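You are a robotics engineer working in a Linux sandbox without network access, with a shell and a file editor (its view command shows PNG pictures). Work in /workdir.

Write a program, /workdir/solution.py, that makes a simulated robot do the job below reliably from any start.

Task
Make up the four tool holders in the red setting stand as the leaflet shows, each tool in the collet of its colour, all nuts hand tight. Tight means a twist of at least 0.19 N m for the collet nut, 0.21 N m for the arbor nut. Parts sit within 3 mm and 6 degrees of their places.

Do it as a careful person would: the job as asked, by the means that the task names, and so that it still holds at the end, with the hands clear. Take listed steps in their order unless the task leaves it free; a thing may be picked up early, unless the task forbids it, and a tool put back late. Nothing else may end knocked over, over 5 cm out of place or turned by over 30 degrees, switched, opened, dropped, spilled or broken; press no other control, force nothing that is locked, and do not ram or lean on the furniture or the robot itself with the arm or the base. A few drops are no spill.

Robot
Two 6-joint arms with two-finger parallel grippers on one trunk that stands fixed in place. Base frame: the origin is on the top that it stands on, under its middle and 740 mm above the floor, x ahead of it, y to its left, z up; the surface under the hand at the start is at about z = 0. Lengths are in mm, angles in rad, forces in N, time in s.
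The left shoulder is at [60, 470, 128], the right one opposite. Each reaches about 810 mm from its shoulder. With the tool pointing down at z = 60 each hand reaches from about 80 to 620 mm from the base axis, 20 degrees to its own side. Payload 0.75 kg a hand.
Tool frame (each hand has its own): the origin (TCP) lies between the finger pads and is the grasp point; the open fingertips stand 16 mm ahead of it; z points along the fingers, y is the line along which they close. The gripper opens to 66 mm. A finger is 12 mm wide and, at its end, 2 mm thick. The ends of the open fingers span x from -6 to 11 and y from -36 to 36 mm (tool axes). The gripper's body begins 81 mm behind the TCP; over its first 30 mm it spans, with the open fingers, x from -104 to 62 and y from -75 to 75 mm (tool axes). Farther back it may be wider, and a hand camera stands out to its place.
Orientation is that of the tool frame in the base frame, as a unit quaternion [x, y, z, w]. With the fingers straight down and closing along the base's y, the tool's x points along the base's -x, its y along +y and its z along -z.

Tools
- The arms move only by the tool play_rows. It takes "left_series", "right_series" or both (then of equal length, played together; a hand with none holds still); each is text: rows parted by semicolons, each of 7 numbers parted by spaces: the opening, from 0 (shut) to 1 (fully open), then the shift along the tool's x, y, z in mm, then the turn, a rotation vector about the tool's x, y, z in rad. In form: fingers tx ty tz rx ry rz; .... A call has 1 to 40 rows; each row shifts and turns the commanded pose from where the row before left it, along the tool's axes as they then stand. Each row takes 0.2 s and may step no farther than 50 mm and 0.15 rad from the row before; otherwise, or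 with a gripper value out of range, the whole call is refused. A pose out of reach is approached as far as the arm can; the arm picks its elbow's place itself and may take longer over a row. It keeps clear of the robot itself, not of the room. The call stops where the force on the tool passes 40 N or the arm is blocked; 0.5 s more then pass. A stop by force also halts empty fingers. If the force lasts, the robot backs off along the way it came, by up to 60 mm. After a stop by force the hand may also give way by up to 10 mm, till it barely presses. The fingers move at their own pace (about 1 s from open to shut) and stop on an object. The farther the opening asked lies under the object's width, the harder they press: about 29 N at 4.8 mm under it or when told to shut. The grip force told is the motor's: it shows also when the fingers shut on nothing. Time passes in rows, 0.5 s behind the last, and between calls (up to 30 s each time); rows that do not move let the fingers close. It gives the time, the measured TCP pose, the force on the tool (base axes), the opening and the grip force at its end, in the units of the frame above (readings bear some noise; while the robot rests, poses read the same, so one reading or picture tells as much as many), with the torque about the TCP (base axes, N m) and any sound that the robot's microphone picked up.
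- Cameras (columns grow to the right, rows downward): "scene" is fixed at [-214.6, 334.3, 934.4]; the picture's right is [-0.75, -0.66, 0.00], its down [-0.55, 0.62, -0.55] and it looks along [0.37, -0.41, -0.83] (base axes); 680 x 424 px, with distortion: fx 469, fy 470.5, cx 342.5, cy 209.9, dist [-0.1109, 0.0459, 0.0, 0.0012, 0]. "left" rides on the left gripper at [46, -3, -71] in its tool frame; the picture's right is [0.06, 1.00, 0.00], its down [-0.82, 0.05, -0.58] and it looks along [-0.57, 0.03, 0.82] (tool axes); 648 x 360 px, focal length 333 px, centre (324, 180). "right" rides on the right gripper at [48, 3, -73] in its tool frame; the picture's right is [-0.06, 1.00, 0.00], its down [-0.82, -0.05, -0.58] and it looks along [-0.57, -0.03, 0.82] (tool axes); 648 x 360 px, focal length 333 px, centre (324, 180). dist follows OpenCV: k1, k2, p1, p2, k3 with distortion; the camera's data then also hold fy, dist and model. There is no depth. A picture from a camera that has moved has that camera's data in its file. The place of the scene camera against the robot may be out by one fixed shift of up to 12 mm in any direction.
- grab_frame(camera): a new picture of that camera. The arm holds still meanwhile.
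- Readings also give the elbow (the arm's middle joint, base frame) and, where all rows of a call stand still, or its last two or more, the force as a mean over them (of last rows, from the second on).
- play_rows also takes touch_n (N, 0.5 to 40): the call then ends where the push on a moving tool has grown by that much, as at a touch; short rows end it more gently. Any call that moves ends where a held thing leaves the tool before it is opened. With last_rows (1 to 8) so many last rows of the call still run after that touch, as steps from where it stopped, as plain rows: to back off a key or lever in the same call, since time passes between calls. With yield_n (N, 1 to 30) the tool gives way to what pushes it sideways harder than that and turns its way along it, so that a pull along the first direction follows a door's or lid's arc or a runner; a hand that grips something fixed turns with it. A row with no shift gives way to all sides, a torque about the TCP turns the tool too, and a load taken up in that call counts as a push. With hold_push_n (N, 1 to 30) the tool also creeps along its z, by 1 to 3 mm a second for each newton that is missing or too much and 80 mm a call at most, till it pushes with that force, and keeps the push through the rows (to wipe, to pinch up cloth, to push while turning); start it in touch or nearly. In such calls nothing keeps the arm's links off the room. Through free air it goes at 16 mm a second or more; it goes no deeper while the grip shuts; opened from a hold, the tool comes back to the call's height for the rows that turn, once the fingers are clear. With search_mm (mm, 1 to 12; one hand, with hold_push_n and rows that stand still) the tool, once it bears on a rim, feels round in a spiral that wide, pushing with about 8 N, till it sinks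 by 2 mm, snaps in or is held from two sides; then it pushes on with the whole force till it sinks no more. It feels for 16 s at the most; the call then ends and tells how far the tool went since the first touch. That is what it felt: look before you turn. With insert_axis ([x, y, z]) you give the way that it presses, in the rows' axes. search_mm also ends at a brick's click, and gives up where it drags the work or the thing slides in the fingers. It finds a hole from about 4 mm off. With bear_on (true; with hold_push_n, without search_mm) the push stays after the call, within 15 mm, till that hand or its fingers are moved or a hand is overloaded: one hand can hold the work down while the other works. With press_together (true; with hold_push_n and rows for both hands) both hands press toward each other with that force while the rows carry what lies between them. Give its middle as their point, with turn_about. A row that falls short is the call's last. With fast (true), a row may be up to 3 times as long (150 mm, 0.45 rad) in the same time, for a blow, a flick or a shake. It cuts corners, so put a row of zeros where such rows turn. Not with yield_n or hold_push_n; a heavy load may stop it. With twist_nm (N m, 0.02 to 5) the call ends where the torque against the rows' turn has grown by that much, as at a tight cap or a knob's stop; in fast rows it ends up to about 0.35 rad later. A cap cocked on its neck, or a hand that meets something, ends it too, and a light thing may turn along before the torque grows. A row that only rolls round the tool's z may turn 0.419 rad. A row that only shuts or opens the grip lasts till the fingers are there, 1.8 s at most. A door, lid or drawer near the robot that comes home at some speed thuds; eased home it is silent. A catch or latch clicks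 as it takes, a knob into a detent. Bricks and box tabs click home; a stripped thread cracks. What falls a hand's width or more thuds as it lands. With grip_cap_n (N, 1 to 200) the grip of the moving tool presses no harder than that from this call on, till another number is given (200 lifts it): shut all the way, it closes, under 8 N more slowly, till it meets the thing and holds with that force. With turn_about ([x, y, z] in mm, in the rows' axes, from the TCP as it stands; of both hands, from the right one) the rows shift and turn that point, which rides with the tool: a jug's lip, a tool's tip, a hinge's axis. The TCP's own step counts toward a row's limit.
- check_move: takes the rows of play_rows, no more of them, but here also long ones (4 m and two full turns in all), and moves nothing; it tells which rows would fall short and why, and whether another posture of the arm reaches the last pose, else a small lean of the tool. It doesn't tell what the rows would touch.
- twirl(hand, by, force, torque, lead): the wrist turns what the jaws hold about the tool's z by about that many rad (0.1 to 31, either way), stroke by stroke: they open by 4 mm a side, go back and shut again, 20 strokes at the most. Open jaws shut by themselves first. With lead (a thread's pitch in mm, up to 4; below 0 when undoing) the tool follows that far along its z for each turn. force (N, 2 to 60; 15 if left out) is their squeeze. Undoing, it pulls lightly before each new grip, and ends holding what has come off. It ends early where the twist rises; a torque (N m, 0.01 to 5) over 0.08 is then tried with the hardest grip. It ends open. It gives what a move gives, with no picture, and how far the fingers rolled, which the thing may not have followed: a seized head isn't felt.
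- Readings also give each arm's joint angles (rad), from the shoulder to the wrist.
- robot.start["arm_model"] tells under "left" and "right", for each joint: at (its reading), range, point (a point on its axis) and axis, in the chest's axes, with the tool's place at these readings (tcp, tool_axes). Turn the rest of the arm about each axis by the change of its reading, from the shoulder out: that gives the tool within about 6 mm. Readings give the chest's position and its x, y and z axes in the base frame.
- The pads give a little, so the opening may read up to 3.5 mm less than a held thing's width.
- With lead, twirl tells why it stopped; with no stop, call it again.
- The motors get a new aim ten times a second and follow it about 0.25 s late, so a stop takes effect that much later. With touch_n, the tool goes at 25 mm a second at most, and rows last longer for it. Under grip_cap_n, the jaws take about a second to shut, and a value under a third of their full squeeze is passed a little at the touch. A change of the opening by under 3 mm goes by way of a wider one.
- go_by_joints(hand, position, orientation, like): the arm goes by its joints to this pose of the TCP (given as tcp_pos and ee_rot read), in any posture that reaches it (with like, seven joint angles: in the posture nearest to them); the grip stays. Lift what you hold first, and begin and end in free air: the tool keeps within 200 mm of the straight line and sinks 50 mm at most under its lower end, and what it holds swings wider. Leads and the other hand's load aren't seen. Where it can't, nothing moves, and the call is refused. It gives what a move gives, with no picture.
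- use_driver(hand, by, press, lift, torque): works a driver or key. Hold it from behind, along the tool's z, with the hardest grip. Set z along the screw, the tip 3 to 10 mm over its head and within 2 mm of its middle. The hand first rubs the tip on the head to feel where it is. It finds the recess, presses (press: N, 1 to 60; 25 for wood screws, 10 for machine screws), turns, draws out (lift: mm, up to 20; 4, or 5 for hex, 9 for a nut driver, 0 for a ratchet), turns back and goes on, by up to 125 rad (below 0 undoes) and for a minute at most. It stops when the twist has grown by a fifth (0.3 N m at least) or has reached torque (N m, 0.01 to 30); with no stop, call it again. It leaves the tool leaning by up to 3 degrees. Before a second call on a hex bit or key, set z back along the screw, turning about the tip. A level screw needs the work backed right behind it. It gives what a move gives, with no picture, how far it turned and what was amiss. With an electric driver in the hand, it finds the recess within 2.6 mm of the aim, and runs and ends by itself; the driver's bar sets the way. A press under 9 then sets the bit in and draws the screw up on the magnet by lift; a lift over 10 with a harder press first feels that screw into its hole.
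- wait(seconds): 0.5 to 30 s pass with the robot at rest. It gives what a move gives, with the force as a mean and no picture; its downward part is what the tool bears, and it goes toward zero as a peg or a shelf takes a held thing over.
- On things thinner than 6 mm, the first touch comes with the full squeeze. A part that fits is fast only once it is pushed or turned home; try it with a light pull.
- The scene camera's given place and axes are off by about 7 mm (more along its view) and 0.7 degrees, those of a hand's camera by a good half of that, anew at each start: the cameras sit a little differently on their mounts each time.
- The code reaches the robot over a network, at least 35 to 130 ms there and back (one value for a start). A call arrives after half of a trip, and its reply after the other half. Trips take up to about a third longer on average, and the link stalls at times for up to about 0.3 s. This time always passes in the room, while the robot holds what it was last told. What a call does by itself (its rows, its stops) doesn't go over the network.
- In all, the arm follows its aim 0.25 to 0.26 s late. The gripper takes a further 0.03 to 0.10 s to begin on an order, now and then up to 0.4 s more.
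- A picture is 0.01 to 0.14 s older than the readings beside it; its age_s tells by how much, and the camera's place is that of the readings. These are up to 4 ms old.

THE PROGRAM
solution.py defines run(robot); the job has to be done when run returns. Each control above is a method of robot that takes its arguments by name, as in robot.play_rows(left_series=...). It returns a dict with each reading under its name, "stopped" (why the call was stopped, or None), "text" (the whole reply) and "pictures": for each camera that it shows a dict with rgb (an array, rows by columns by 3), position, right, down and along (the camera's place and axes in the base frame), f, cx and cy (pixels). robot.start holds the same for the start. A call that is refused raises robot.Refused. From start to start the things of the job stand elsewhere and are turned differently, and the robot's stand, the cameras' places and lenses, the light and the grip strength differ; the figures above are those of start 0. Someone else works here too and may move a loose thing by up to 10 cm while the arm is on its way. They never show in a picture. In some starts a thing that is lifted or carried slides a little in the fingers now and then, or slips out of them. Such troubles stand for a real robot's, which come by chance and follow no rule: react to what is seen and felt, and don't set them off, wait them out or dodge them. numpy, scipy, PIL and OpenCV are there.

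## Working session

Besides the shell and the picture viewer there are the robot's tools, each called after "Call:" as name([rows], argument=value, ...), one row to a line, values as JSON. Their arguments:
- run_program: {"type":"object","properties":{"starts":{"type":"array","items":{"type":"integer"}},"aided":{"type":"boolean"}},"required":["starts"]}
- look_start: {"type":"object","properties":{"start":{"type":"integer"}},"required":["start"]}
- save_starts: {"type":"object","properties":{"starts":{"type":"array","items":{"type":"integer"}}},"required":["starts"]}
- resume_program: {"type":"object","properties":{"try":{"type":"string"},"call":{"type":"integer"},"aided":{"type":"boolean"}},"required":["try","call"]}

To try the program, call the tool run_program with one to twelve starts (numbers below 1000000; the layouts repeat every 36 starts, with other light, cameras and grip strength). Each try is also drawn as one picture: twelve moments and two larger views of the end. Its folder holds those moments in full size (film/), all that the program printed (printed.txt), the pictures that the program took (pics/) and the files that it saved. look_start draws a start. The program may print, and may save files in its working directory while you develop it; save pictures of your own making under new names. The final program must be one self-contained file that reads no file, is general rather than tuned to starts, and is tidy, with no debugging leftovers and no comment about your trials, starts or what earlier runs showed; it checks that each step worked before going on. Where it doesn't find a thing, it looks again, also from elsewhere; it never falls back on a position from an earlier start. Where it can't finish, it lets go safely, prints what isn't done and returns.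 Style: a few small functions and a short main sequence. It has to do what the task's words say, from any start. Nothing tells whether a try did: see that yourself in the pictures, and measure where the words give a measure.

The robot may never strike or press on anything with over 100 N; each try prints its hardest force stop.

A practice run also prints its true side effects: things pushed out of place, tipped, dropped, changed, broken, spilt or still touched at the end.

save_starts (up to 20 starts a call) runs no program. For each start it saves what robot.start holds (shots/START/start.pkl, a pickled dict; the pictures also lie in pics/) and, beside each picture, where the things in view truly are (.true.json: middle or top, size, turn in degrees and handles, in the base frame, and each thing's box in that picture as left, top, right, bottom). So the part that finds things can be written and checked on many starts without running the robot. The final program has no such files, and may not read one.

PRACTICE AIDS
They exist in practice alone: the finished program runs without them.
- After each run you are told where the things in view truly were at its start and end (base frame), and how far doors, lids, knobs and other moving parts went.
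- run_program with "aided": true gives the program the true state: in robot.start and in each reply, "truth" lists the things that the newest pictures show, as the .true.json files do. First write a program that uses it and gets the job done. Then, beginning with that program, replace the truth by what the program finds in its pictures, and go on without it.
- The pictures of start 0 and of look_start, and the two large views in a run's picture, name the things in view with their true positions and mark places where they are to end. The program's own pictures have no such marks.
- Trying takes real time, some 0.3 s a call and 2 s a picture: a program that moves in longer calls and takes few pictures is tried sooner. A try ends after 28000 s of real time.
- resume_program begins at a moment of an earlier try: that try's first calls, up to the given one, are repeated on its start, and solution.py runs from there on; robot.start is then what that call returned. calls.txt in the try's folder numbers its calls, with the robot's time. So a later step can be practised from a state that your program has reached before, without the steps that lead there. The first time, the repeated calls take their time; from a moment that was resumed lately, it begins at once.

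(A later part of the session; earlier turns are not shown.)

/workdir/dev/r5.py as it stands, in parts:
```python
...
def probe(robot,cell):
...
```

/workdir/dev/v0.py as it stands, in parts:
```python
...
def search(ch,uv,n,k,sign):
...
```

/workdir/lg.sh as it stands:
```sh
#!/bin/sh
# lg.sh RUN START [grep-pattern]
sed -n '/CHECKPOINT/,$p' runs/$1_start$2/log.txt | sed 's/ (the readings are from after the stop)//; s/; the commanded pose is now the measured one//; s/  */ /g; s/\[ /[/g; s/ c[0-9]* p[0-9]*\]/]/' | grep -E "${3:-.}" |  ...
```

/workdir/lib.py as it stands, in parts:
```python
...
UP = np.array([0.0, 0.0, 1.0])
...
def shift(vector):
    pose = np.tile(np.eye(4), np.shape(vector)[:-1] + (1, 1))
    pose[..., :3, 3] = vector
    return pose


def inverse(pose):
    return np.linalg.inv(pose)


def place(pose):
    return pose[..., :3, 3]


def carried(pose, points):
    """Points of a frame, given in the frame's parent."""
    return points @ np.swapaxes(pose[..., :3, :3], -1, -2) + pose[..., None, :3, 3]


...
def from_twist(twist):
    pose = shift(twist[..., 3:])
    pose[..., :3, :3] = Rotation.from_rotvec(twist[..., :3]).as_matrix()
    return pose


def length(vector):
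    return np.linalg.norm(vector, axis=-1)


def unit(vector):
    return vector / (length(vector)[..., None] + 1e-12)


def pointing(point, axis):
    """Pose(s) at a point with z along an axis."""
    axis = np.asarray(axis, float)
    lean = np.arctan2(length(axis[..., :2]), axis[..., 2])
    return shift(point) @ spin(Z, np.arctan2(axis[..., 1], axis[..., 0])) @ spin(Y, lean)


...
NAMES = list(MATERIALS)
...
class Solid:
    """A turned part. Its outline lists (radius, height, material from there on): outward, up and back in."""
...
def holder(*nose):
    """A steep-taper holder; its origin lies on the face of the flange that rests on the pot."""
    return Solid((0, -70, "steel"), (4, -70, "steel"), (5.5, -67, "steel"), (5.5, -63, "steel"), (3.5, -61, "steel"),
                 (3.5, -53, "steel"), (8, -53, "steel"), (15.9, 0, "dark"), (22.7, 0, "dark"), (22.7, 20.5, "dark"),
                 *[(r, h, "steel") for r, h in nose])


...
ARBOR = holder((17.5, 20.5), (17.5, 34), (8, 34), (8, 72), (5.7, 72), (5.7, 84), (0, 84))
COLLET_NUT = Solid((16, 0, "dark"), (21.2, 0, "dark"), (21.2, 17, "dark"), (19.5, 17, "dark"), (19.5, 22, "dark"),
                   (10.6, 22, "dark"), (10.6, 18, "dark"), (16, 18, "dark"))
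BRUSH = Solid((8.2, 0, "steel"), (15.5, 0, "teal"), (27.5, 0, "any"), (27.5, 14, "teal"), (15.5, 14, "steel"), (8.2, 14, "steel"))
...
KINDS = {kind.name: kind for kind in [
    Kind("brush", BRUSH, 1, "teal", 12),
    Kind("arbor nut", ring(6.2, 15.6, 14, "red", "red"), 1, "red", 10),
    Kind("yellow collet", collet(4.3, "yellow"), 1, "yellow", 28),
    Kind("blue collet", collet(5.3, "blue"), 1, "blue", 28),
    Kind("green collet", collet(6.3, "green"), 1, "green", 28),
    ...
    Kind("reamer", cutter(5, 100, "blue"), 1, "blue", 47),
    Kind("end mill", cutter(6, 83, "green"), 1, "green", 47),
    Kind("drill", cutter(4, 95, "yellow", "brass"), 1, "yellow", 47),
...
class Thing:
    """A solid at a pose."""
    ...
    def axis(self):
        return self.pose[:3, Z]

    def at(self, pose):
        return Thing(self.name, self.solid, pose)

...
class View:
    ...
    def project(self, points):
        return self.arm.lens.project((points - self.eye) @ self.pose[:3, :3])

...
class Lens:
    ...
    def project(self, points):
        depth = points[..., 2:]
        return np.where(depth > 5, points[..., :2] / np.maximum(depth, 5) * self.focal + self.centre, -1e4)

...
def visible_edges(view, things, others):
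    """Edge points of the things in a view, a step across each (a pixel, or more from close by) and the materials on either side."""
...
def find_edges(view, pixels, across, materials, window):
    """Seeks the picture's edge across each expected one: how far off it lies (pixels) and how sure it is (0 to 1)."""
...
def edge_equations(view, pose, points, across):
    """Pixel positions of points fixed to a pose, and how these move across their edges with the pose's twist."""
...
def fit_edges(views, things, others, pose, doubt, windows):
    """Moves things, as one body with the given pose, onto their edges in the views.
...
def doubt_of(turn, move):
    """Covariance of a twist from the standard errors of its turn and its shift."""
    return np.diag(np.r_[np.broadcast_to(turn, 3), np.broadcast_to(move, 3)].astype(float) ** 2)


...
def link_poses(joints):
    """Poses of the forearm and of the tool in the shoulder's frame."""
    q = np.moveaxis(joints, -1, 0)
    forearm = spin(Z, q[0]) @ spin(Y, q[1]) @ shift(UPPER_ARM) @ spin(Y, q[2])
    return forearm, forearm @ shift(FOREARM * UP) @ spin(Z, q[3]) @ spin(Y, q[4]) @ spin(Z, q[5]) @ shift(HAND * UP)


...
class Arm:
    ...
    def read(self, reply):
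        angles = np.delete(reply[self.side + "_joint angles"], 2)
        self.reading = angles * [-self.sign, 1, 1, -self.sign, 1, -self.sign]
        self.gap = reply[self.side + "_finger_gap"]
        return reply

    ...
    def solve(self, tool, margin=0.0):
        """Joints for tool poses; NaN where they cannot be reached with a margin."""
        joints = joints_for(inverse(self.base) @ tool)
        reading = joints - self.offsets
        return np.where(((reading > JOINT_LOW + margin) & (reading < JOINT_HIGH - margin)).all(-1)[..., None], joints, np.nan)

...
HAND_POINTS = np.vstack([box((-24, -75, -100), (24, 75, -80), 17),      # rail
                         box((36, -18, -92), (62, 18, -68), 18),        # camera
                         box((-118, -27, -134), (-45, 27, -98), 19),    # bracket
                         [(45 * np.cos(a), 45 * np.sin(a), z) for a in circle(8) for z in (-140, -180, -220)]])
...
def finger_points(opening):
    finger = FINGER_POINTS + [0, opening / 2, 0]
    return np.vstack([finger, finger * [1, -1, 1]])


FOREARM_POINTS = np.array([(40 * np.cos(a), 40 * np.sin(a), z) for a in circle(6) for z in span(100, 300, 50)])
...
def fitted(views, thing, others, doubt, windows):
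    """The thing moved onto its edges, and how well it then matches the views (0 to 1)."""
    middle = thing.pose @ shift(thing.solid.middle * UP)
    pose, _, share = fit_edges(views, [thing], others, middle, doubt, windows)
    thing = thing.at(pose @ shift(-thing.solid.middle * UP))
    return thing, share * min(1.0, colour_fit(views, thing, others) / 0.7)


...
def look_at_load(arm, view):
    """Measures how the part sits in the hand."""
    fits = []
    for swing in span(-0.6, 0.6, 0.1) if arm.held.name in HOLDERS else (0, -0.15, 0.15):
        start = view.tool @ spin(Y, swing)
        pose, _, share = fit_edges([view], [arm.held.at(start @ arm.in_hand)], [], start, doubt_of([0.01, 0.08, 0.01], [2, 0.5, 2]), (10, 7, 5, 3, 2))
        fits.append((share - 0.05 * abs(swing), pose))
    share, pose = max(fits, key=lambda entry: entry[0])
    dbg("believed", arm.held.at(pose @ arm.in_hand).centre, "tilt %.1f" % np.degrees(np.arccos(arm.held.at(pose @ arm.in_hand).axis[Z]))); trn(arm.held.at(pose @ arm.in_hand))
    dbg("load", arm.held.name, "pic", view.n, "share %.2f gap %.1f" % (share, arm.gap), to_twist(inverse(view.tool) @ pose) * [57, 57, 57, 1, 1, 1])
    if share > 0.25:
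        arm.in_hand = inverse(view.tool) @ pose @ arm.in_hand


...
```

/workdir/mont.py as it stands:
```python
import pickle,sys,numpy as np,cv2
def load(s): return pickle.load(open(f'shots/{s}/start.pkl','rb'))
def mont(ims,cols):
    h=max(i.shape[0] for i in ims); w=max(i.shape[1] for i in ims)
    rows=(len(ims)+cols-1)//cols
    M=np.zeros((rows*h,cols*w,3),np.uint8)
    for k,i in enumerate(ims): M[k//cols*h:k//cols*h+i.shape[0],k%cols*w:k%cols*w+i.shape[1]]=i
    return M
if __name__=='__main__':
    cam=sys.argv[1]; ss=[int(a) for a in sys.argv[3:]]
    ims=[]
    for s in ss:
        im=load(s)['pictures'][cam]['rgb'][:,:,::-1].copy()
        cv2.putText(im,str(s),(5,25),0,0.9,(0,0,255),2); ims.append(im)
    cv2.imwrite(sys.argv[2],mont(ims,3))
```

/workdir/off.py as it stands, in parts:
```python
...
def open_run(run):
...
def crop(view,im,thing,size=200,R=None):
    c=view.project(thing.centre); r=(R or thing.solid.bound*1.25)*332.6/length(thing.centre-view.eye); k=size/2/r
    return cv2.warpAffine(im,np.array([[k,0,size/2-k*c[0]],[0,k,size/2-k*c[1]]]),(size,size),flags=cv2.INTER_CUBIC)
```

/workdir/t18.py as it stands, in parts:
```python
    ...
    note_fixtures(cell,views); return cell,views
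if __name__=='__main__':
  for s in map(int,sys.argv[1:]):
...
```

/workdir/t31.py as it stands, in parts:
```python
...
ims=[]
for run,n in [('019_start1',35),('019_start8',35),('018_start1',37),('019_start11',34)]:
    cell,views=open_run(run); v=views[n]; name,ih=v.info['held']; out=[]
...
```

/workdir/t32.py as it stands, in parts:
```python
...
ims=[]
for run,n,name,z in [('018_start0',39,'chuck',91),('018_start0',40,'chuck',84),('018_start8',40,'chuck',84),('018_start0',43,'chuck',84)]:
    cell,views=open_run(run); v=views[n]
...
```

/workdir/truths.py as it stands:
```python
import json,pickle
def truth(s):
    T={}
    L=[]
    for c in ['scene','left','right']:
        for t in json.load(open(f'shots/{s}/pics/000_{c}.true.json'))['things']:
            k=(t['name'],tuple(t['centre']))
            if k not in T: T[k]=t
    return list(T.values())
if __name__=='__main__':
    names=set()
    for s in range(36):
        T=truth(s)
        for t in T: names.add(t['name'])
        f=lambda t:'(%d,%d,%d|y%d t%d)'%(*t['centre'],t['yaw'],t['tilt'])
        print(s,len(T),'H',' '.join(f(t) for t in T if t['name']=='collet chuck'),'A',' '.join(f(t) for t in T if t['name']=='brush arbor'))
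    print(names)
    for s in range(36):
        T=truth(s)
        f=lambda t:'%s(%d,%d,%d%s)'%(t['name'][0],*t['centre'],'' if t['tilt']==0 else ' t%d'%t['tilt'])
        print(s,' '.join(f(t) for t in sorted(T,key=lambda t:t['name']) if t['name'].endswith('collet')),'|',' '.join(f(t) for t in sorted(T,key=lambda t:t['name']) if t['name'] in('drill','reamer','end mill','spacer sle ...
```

```bash
cd /workdir && cat > t33.py <<'E'
import pickle,re,collections
from lib import *
np.set_printoptions(suppress=True,precision=2,linewidth=200)
D=pickle.load(open('runs/020_start5/probe.pkl','rb'))
ok,bad=[],[]
for side,path,t in D:
    m=re.search(r'\(row (\d+): the arm would meet',t)
    if m: k=int(m.group(1)); bad.append((side,path[k-1])); ok+=[(side,q) for q in path[max(0,k-4):k-1]]
    elif t.startswith('every'): ok.append((side,path[-1]))
    else: print(t[:150])
def feats(L):
    q=np.array([x[1] for x in L]); s=np.array([1 if x[0]=='left' else -1 for x in L])
    fore,tool=link_poses(q); P=carried(tool,np.vstack([HAND_POINTS,finger_points(66)]))
    elbow=place(fore); w=P+[0,0,128]
    r=length(P[...,:2])
    d={}
    for H in (100,140,170,200): d['base%d'%H]=np.hypot(r,np.maximum(w[...,2]-H,0)).min(1)
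    u=np.clip((P*elbow[:,None]).sum(-1)/(elbow**2).sum(-1)[:,None],0,1); d['upper']=length(P-u[...,None]*elbow[:,None]).min(1)
    W=w+np.c_[60+0*s,470*s,0*s][:,None]; d['trunk']=length(W[...,:2]).min(1)
    F=carried(fore,FOREARM_POINTS)+np.c_[60+0*s,470*s,128+0*s][:,None]; d['foretrunk']=length(F[...,:2]).min(1)
    d['tcpz']=place(tool)[:,2]+128
    return d,q
(a,qa),(b,qb)=feats(ok),feats(bad); print(len(ok),len(bad))
near=b['trunk']<130
for k in a: print(k,'bad(base)',np.percentile(b[k][~near],[0,10,50,90,100]),'bad(trunk)',np.percentile(b[k][near],[0,50,100]) if near.any() else '','ok',np.percentile(a[k],[0,2,10]))
for R in (100,110,120,130,140):
  for H in (100,140,170,200): print(R,H,(b['base%d'%H][~near]>R).sum(),(a['base%d'%H]<R).sum(),end=' | ')
  print()
m=~near&(b['base140']>115); print(np.c_[qb[m],b['base140'][m],b['upper'][m],b['trunk'][m],b['tcpz'][m]][:14])
E
python t33.py
```

```text
1194 147
base100 bad(base) [ 26.64  56.69  87.45 105.68 115.13] bad(trunk) [268.54 389.32 520.22] ok [38.73 68.78 92.07]
base140 bad(base) [ 18.36  40.94  80.68 104.11 115.13] bad(trunk) [266.94 381.85 516.13] ok [28.45 52.91 77.49]
base170 bad(base) [  6.41  35.58  79.28 103.81 115.13] bad(trunk) [266.94 378.93 511.61] ok [18.65 45.69 70.61]
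base200 bad(base) [  5.69  27.21  77.3  103.81 115.13] bad(trunk) [266.94 378.12 506.33] ok [ 6.75 39.11 64.59]
upper bad(base) [ 14.28  43.89  82.37 112.76 130.49] bad(trunk) [178.85 248.89 260.44] ok [30.46 54.36 78.63]
trunk bad(base) [164.63 265.32 410.88 550.   576.09] bad(trunk) [ 1.02  5.67 34.97] ok [ 0.32  5.6  35.4 ]
foretrunk bad(base) [183.46 315.99 420.39 498.93 624.02] bad(trunk) [  4.7   32.44 147.19] ok [ 1.35 18.24 82.  ]
tcpz bad(base) [ 16.54  34.57  77.08 122.98 190.99] bad(trunk) [ 21.07 108.05 251.52] ok [15.09 24.46 50.42]
100 100 24 170 | 100 140 21 251 | 100 170 21 271 | 100 200 20 287 | 
110 100 6 242 | 110 140 6 312 | 110 170 5 338 | 110 200 5 346 | 
120 100 0 324 | 120 140 0 391 | 120 170 0 410 | 120 200 0 417 | 
130 100 0 398 | 130 140 0 453 | 130 170 0 477 | 130 200 0 491 | 
140 100 0 474 | 140 140 0 514 | 140 170 0 533 | 140 200 0 540 | 
[[  0.21  -0.09   2.39   0.28   1.52   0.06 115.13 123.13 511.51  82.89]]
```

```bash
cd /workdir && cat >> t33.py <<'E'
print('----')
def pts(q):
    fore,tool=link_poses(q); return carried(tool,HAND_POINTS)+[0,0,128],carried(tool,finger_points(66))+[0,0,128],place(fore)+[0,0,128]
qb=qb[~near]
from scipy.optimize import differential_evolution
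Ha,Fa,Ea=pts(qa); Hb,Fb,Eb=pts(qb)
def parts(H,F,E):
    P=np.concatenate([H,F],1); r=length(P[...,:2]); S=np.array([0,0,128.]); e=(E-S)[:,None]; u=np.clip(((P-S)*e).sum(-1)/(e**2).sum(-1),0,1)
    return r,P[...,2],length(P-S-u[...,None]*e).min(1)
A,B=parts(Ha,Fa,Ea),parts(Hb,Fb,Eb)
def dist(x,R):
    r,z,up=R
    return np.minimum.reduce([np.maximum(r-x[0],z-x[1]).min(1),np.maximum(r-x[2],z-x[3]).min(1),up-x[4]])
f=lambda x:10*np.mean(dist(x,B)>0)+np.mean(dist(x,A)<0)
x=differential_evolution(f,[(70,140),(10,120),(50,120),(60,220),(20,100)],seed=1,maxiter=25,popsize=10).x
print(x,(dist(x,B)>0).sum(),(dist(x,A)<0).sum(),np.percentile(dist(x,A),[0,2,10]))
E
python t33.py | sed -n '/----/,$p'
```

```text
----
[135.26  38.04 115.45  93.77  61.37] 0 99 [-31.95  -9.95   1.81]
```

```bash
cd /workdir && ./lg.sh 020 8 'look (chuck|green)' 120 | head -8; cat > t34.py <<'E'
from off import *
import lib,sys
lib.dbg=lambda *a:None
cell,views=open_run('020_start8'); ims=[]
def show(v,t,R=None):
    c=v.project(t.centre); R=R or t.solid.bound*1.1; k=160/(R*332.6/length(t.centre-v.eye))
    im=crop(v,v.rgb[...,::-1].copy(),t,320,R); im=(255*(im/255.)**0.7).astype(np.uint8)
    p,_,_=visible_edges(v,[t],[])
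    for u in v.project(p)[::2]: im[tuple(np.clip(np.round((u-c)*k+160).astype(int)[::-1],0,319))]=(0,0,255)
    ims.append(im)
for n,name,p in [(53,'collet nut',[338.5,-485.2,24]),(62,'spacer',[235.3,-296.7,24]),(67,'brush',[240.1,-366,24]),(72,'washer',[244.8,-438.9,24]),(78,'arbor nut',[249.2,-497.5,24])]:
    t,m=fitted([views[n]],Thing(name,KINDS[name].solid,shift(p)),[],doubt_of(0.002,[3,3,0.2]),(6,4,3,2)); show(views[n],t)
for n in (55,64,69,74,80):
    v=views[n]; name,ih=v.info['held']
    t,m=fitted([v],Thing(name,KINDS[name].solid,v.tool@ih),[],doubt_of(0.002,[2,2,1]),(6,4,3,2)); show(v,t)
cv2.imwrite('tmp/a.png',mont(ims,5))
E
python t34.py
```

```text
[217.5] look chuck pic [37] match 0.57 [1.3 0.34 0.38] at [222.61 11.51 21.04] [-0.98 -0.15 -0.1 ]
[220.9] look chuck pic [37, 38] match 0.45 [0.02 0.09 0.28] at [222.64 11.59 21.28] [-0.98 -0.15 -0.1 ]
[251.3] look chuck pic [41] match 0.34 [-0.8 -0.91 -0.97] at [300.58 -114.16 90.26] [-0. -0. 1.]
[266.0] look chuck pic [42] match 0.39 [0.45 0.7 -0.03] at [301.06 -113.34 83.23] [-0. 0.01 1. ]
[272.1] look green collet pic [43] match 0.54 [0.4 0.27 0.23] at [185.39 -75.11 0.46] [0. -0. 1.]
[273.5] look green collet pic [43, 44] match 0.53 [-0.17 -0.33 0.46] at [185.21 -75.42 0.91] [0. -0. 1.]
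[293.7] look green collet pic [47] match 0.67 [-0.42 0.02 0.01] at [301.3 -113.89 118.06] [-0.01 -0. 1. ]
[781.9] look chuck pic [85] match 0.61 [-0.18 1.34 -0.48] at [384.6 -55.91 20.74] [0.88 0.48 -0.01]
```

View /workdir/tmp/a.png

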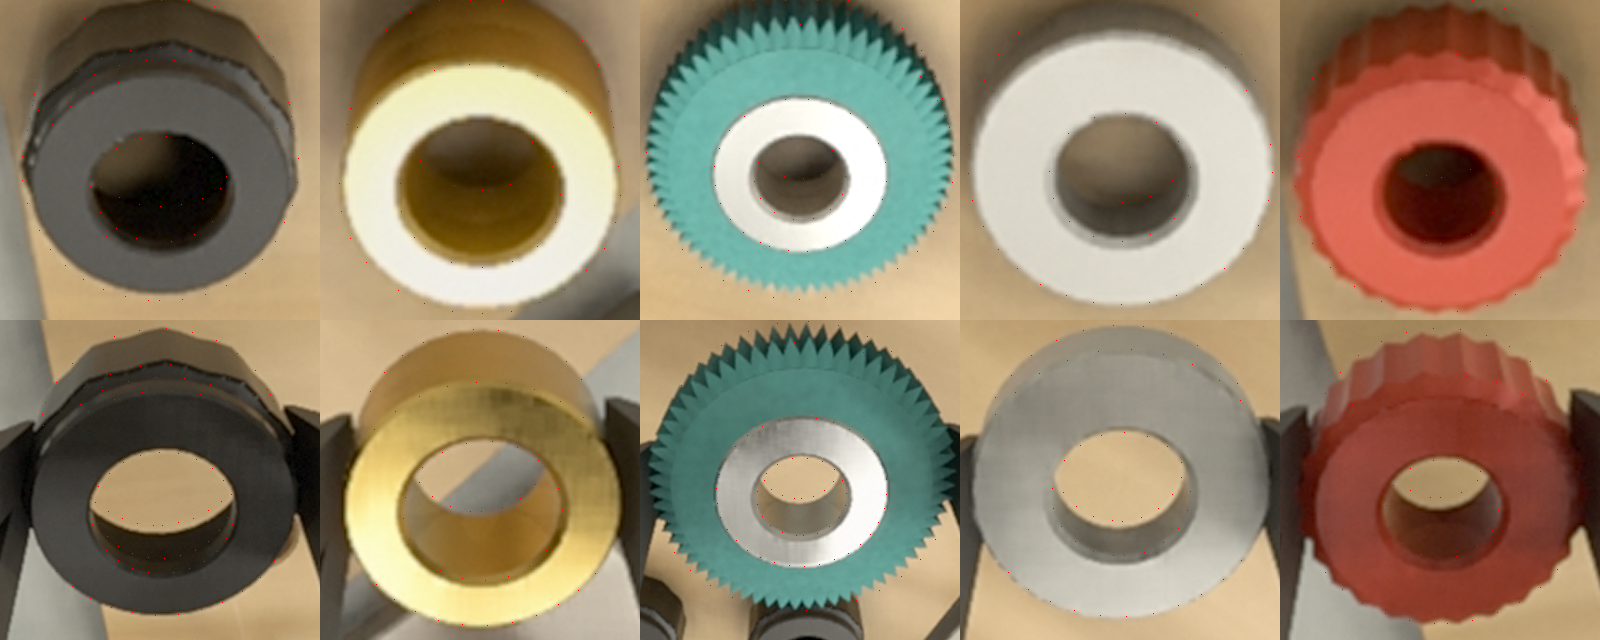

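```bash
cd /workdir && cat > t35.py <<'E'
from off import *
import lib,sys,copy
lib.dbg=lambda *a:None
def cases(runs):
    C={}
    for run in runs:
        cell,views=open_run(run); log=open('runs/%s/log.txt'%run).read()
        num=lambda s:np.array(s.split(),float)
        for m in re.finditer(r'look (.+?) pic \[?([\d, ]+)\]? match ([\d.]+) \[.*?\] at \[(.*?)\] \[(.*?)\]',log):
            n=int(m.group(2).split(',')[-1]); 
            if float(m.group(3))>0.28 or m.group(1)=='end mill': C.setdefault(m.group(1),[]).append((views[n],pointing(num(m.group(4)),num(m.group(5))),'rest',cell))
        for m in re.finditer(r'load (.+?) pic (\d+) share ([\d.]+) gap \S+ \[(.*?)\]',log):
            v=views[int(m.group(2))]; tw=num(m.group(4))/[57,57,57,1,1,1]; name,ih=v.info['held']; t=Thing(name,KINDS[name].solid,v.tool@from_twist(tw)@ih)
            T=[x for x in v.info['truth'] if name.split()[-1] in x['name']]; x=min(T,key=lambda x:length(x['centre']-t.centre)) if T else None
            if x is None or length(x['centre']-t.centre)>15: continue
            if x['tilt']<=1 : t=t.at(shift(t.centre-t.solid.middle*UP)); C.setdefault(name,[]).append((v,t.pose,'rest',None))
            elif abs(x['tilt']-np.degrees(np.arccos(t.axis[2])))<2.5: C.setdefault(name,[]).append((v,t.pose,'free',None))
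    return C
def bundle(name,outline,cs,free):
    O=np.array([c[:2] for c in outline],float); O0=O.copy(); poses=[c[1] for c in cs]
    for it in range(5):
        so=Solid(*[(r,h,c[2]) for (r,h),c in zip(O,outline)]); n=len(O); H=np.zeros((2*n,2*n)); g=np.zeros(2*n); sh=[]
        for k,(v,_,mode,cell) in enumerate(cs):
            t=Thing(name,so,poses[k]); up=abs(t.axis[2])>0.999
            oth=[p for p in cell.pots] if cell else []
            D=doubt_of(0.004 if up and mode=='rest' else [0.03,0.03,0.001],[2,2,0.7] if up else 2)
            poses[k],_,s=fit_edges([v],[t],oth,t.pose,D,(3,2)); t=t.at(poses[k]); sh.append(s)
            p,ac,mat=visible_edges(v,[t],oth)
            if len(p)<10: continue
            off,sure=find_edges(v,v.project(p),ac,mat,3.5 if it<2 else 2); L=carried(inverse(t.pose),p); _,S=edge_equations(v,t.pose,L,ac/length(ac)[:,None]**2)
            rh=np.c_[length(L[:,:2]),L[:,2]]; A=np.zeros((len(p),2*n)); rad=(S[:,3:5]*unit(L[:,:2])).sum(1)
            for j in range(len(p)):
                u=np.clip(((rh[j]-O)*so.way).sum(1)/so.size,0,1); i=length(O+(u*so.size)[:,None]*so.way-rh[j]).argmin()
                for c,w in ((i,1-u[i]),((i+1)%n,u[i])): A[j,2*c]+=w*rad[j]; A[j,2*c+1]+=w*S[j,5]
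            w=sure/(1+(off/(2 if it<2 else 1))**2)**2; SS=np.linalg.inv(S.T@(S*w[:,None])+np.linalg.inv(D)); AS=A.T@(S*w[:,None])
            H+=A.T@(A*w[:,None])-AS@SS@AS.T; g+=A.T@(w*off)-AS@SS@(S.T@(w*off))
        pr=1/np.array(free,float).ravel()**2
        O+=np.linalg.solve(H+np.diag(pr),g-pr*(O-O0).ravel()).reshape(-1,2)
        if it in(0,4): print(name,len(cs),'share %.2f'%np.mean(sh),end=' ')
    print(' '.join('(%.2f,%.2f)'%tuple(o) for o in O))
if __name__=='__main__':
    C=cases(['018_start0','018_start8','018_start1','019_start1','019_start8','019_start11','020_start0','020_start8']); e=0.01
    def rg(a,b,h,w,f): return [(a,0,f),(b,0,w),(b,h,f),(a,h,w)],[(1,e),(1,e),(1,.3),(1,.3)]
    for n,a in [('spacer',(8.6,15,16,'brass','steel')),('washer',(8.4,18,9,'steel','white')),('arbor nut',(6.2,15.6,14,'red','red'))]:
        o,f=rg(*a); bundle(n,o,C[n],f)
    def own(so): return [(*p,NAMES[m]) for p,m in zip(so.start,so.material)]
    bundle('brush',own(BRUSH),C['brush'],[(1,e),(e,e),(1,e),(1,.3),(1,.3),(1,.3)])
    o=own(COLLET_NUT); o[6]=(10.2,15,'dark'); o[7]=(16,15,'dark')
    bundle('collet nut',o,C['collet nut'],[(e,e),(1,e),(1,1),(1,1),(1,.3),(1,.3),(1,3),(e,e)])
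    bundle('green collet',own(KINDS['green collet'].solid),C['green collet'],[(e,e),(1,e)]+[(.5,.5)]*8)
    base=[(e,e)]*6+[(.3,.3),(.3,e),(.3,e),(.3,.5)]
    bundle('chuck',own(holder((16,20.5),(16,44),(15.3,45),(15.3,56),(13.3,54.5),(9.5,35),(0,35))),C['chuck'],base+[(.5,.5),(.5,1),(1,1),(1,.5),(1,1),(1,2),(e,e)])
    bundle('arbor',own(ARBOR),C['arbor'],base+[(.5,.5)]*6+[(e,e)])
    bundle('end mill',own(KINDS['end mill'].solid),C['end mill'],[(e,e),(.3,e),(.3,1),(.3,1),(.3,e),(1,.5),(e,e)])
E
python t35.py
```

```text
spacer 8 share 0.50 spacer 8 share 0.75 (8.66,0.00) (15.09,0.00) (14.58,15.81) (9.14,15.91)
washer 7 share 0.62 washer 7 share 0.63 (8.65,0.00) (17.63,0.00) (17.92,9.11) (8.29,8.80)
arbor nut 5 share 0.55 arbor nut 5 share 0.63 (7.23,0.00) (15.15,0.00) (15.56,13.72) (6.34,13.85)
brush 7 share 0.49 brush 7 share 0.68 (9.07,0.00) (15.50,0.00) (27.21,0.00) (27.44,12.46) (15.43,14.50) (9.10,14.50)
collet nut 7 share 0.39 collet nut 7 share 0.52 (16.00,0.00) (21.25,0.00) (21.24,15.97) (19.67,17.73) (19.13,21.39) (11.06,21.57) (10.98,16.30) (16.00,15.00)
green collet 15 share 0.49 green collet 15 share 0.55 (6.30,-0.00) (9.24,0.00) (12.25,21.01) (12.35,21.88) (12.59,30.76) (9.85,30.75) (9.47,33.79) (7.49,33.78) (6.19,32.27) (6.52,21.30)
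chuck 45 share 0.46 chuck 45 share 0.51 (0.00,-70.00) (4.00,-70.00) (5.50,-67.00) (5.50,-63.00) (3.50,-61.00) (3.50,-53.00) (8.01,-52.79) (16.08,0.00) (22.75,0.00) (22.81,19.76) (16.01,19.73) (16.05,42.75) (15.96,43.97) (15.50,55.58) (13.54,55.28) (9.70,34.22) (0.00,35.00)
arbor 21 share 0.52 arbor 21 share 0.56 (-0.00,-70.00) (4.00,-70.00) (5.50,-67.00) (5.50,-63.00) (3.50,-61.00) (3.50,-53.00) (8.08,-52.98) (16.27,-0.00) (22.77,0.00) (22.85,19.82) (17.93,20.03) (17.82,34.16) (8.02,34.54) (7.98,71.41) (5.89,71.81) (5.73,83.07) (0.00,84.00)
end mill 12 share 0.51 end mill 12 share 0.57 (0.00,0.00) (5.97,0.00) (5.99,42.93) (5.92,50.42) (5.90,52.00) (5.54,82.99) (-0.00,83.00)
```

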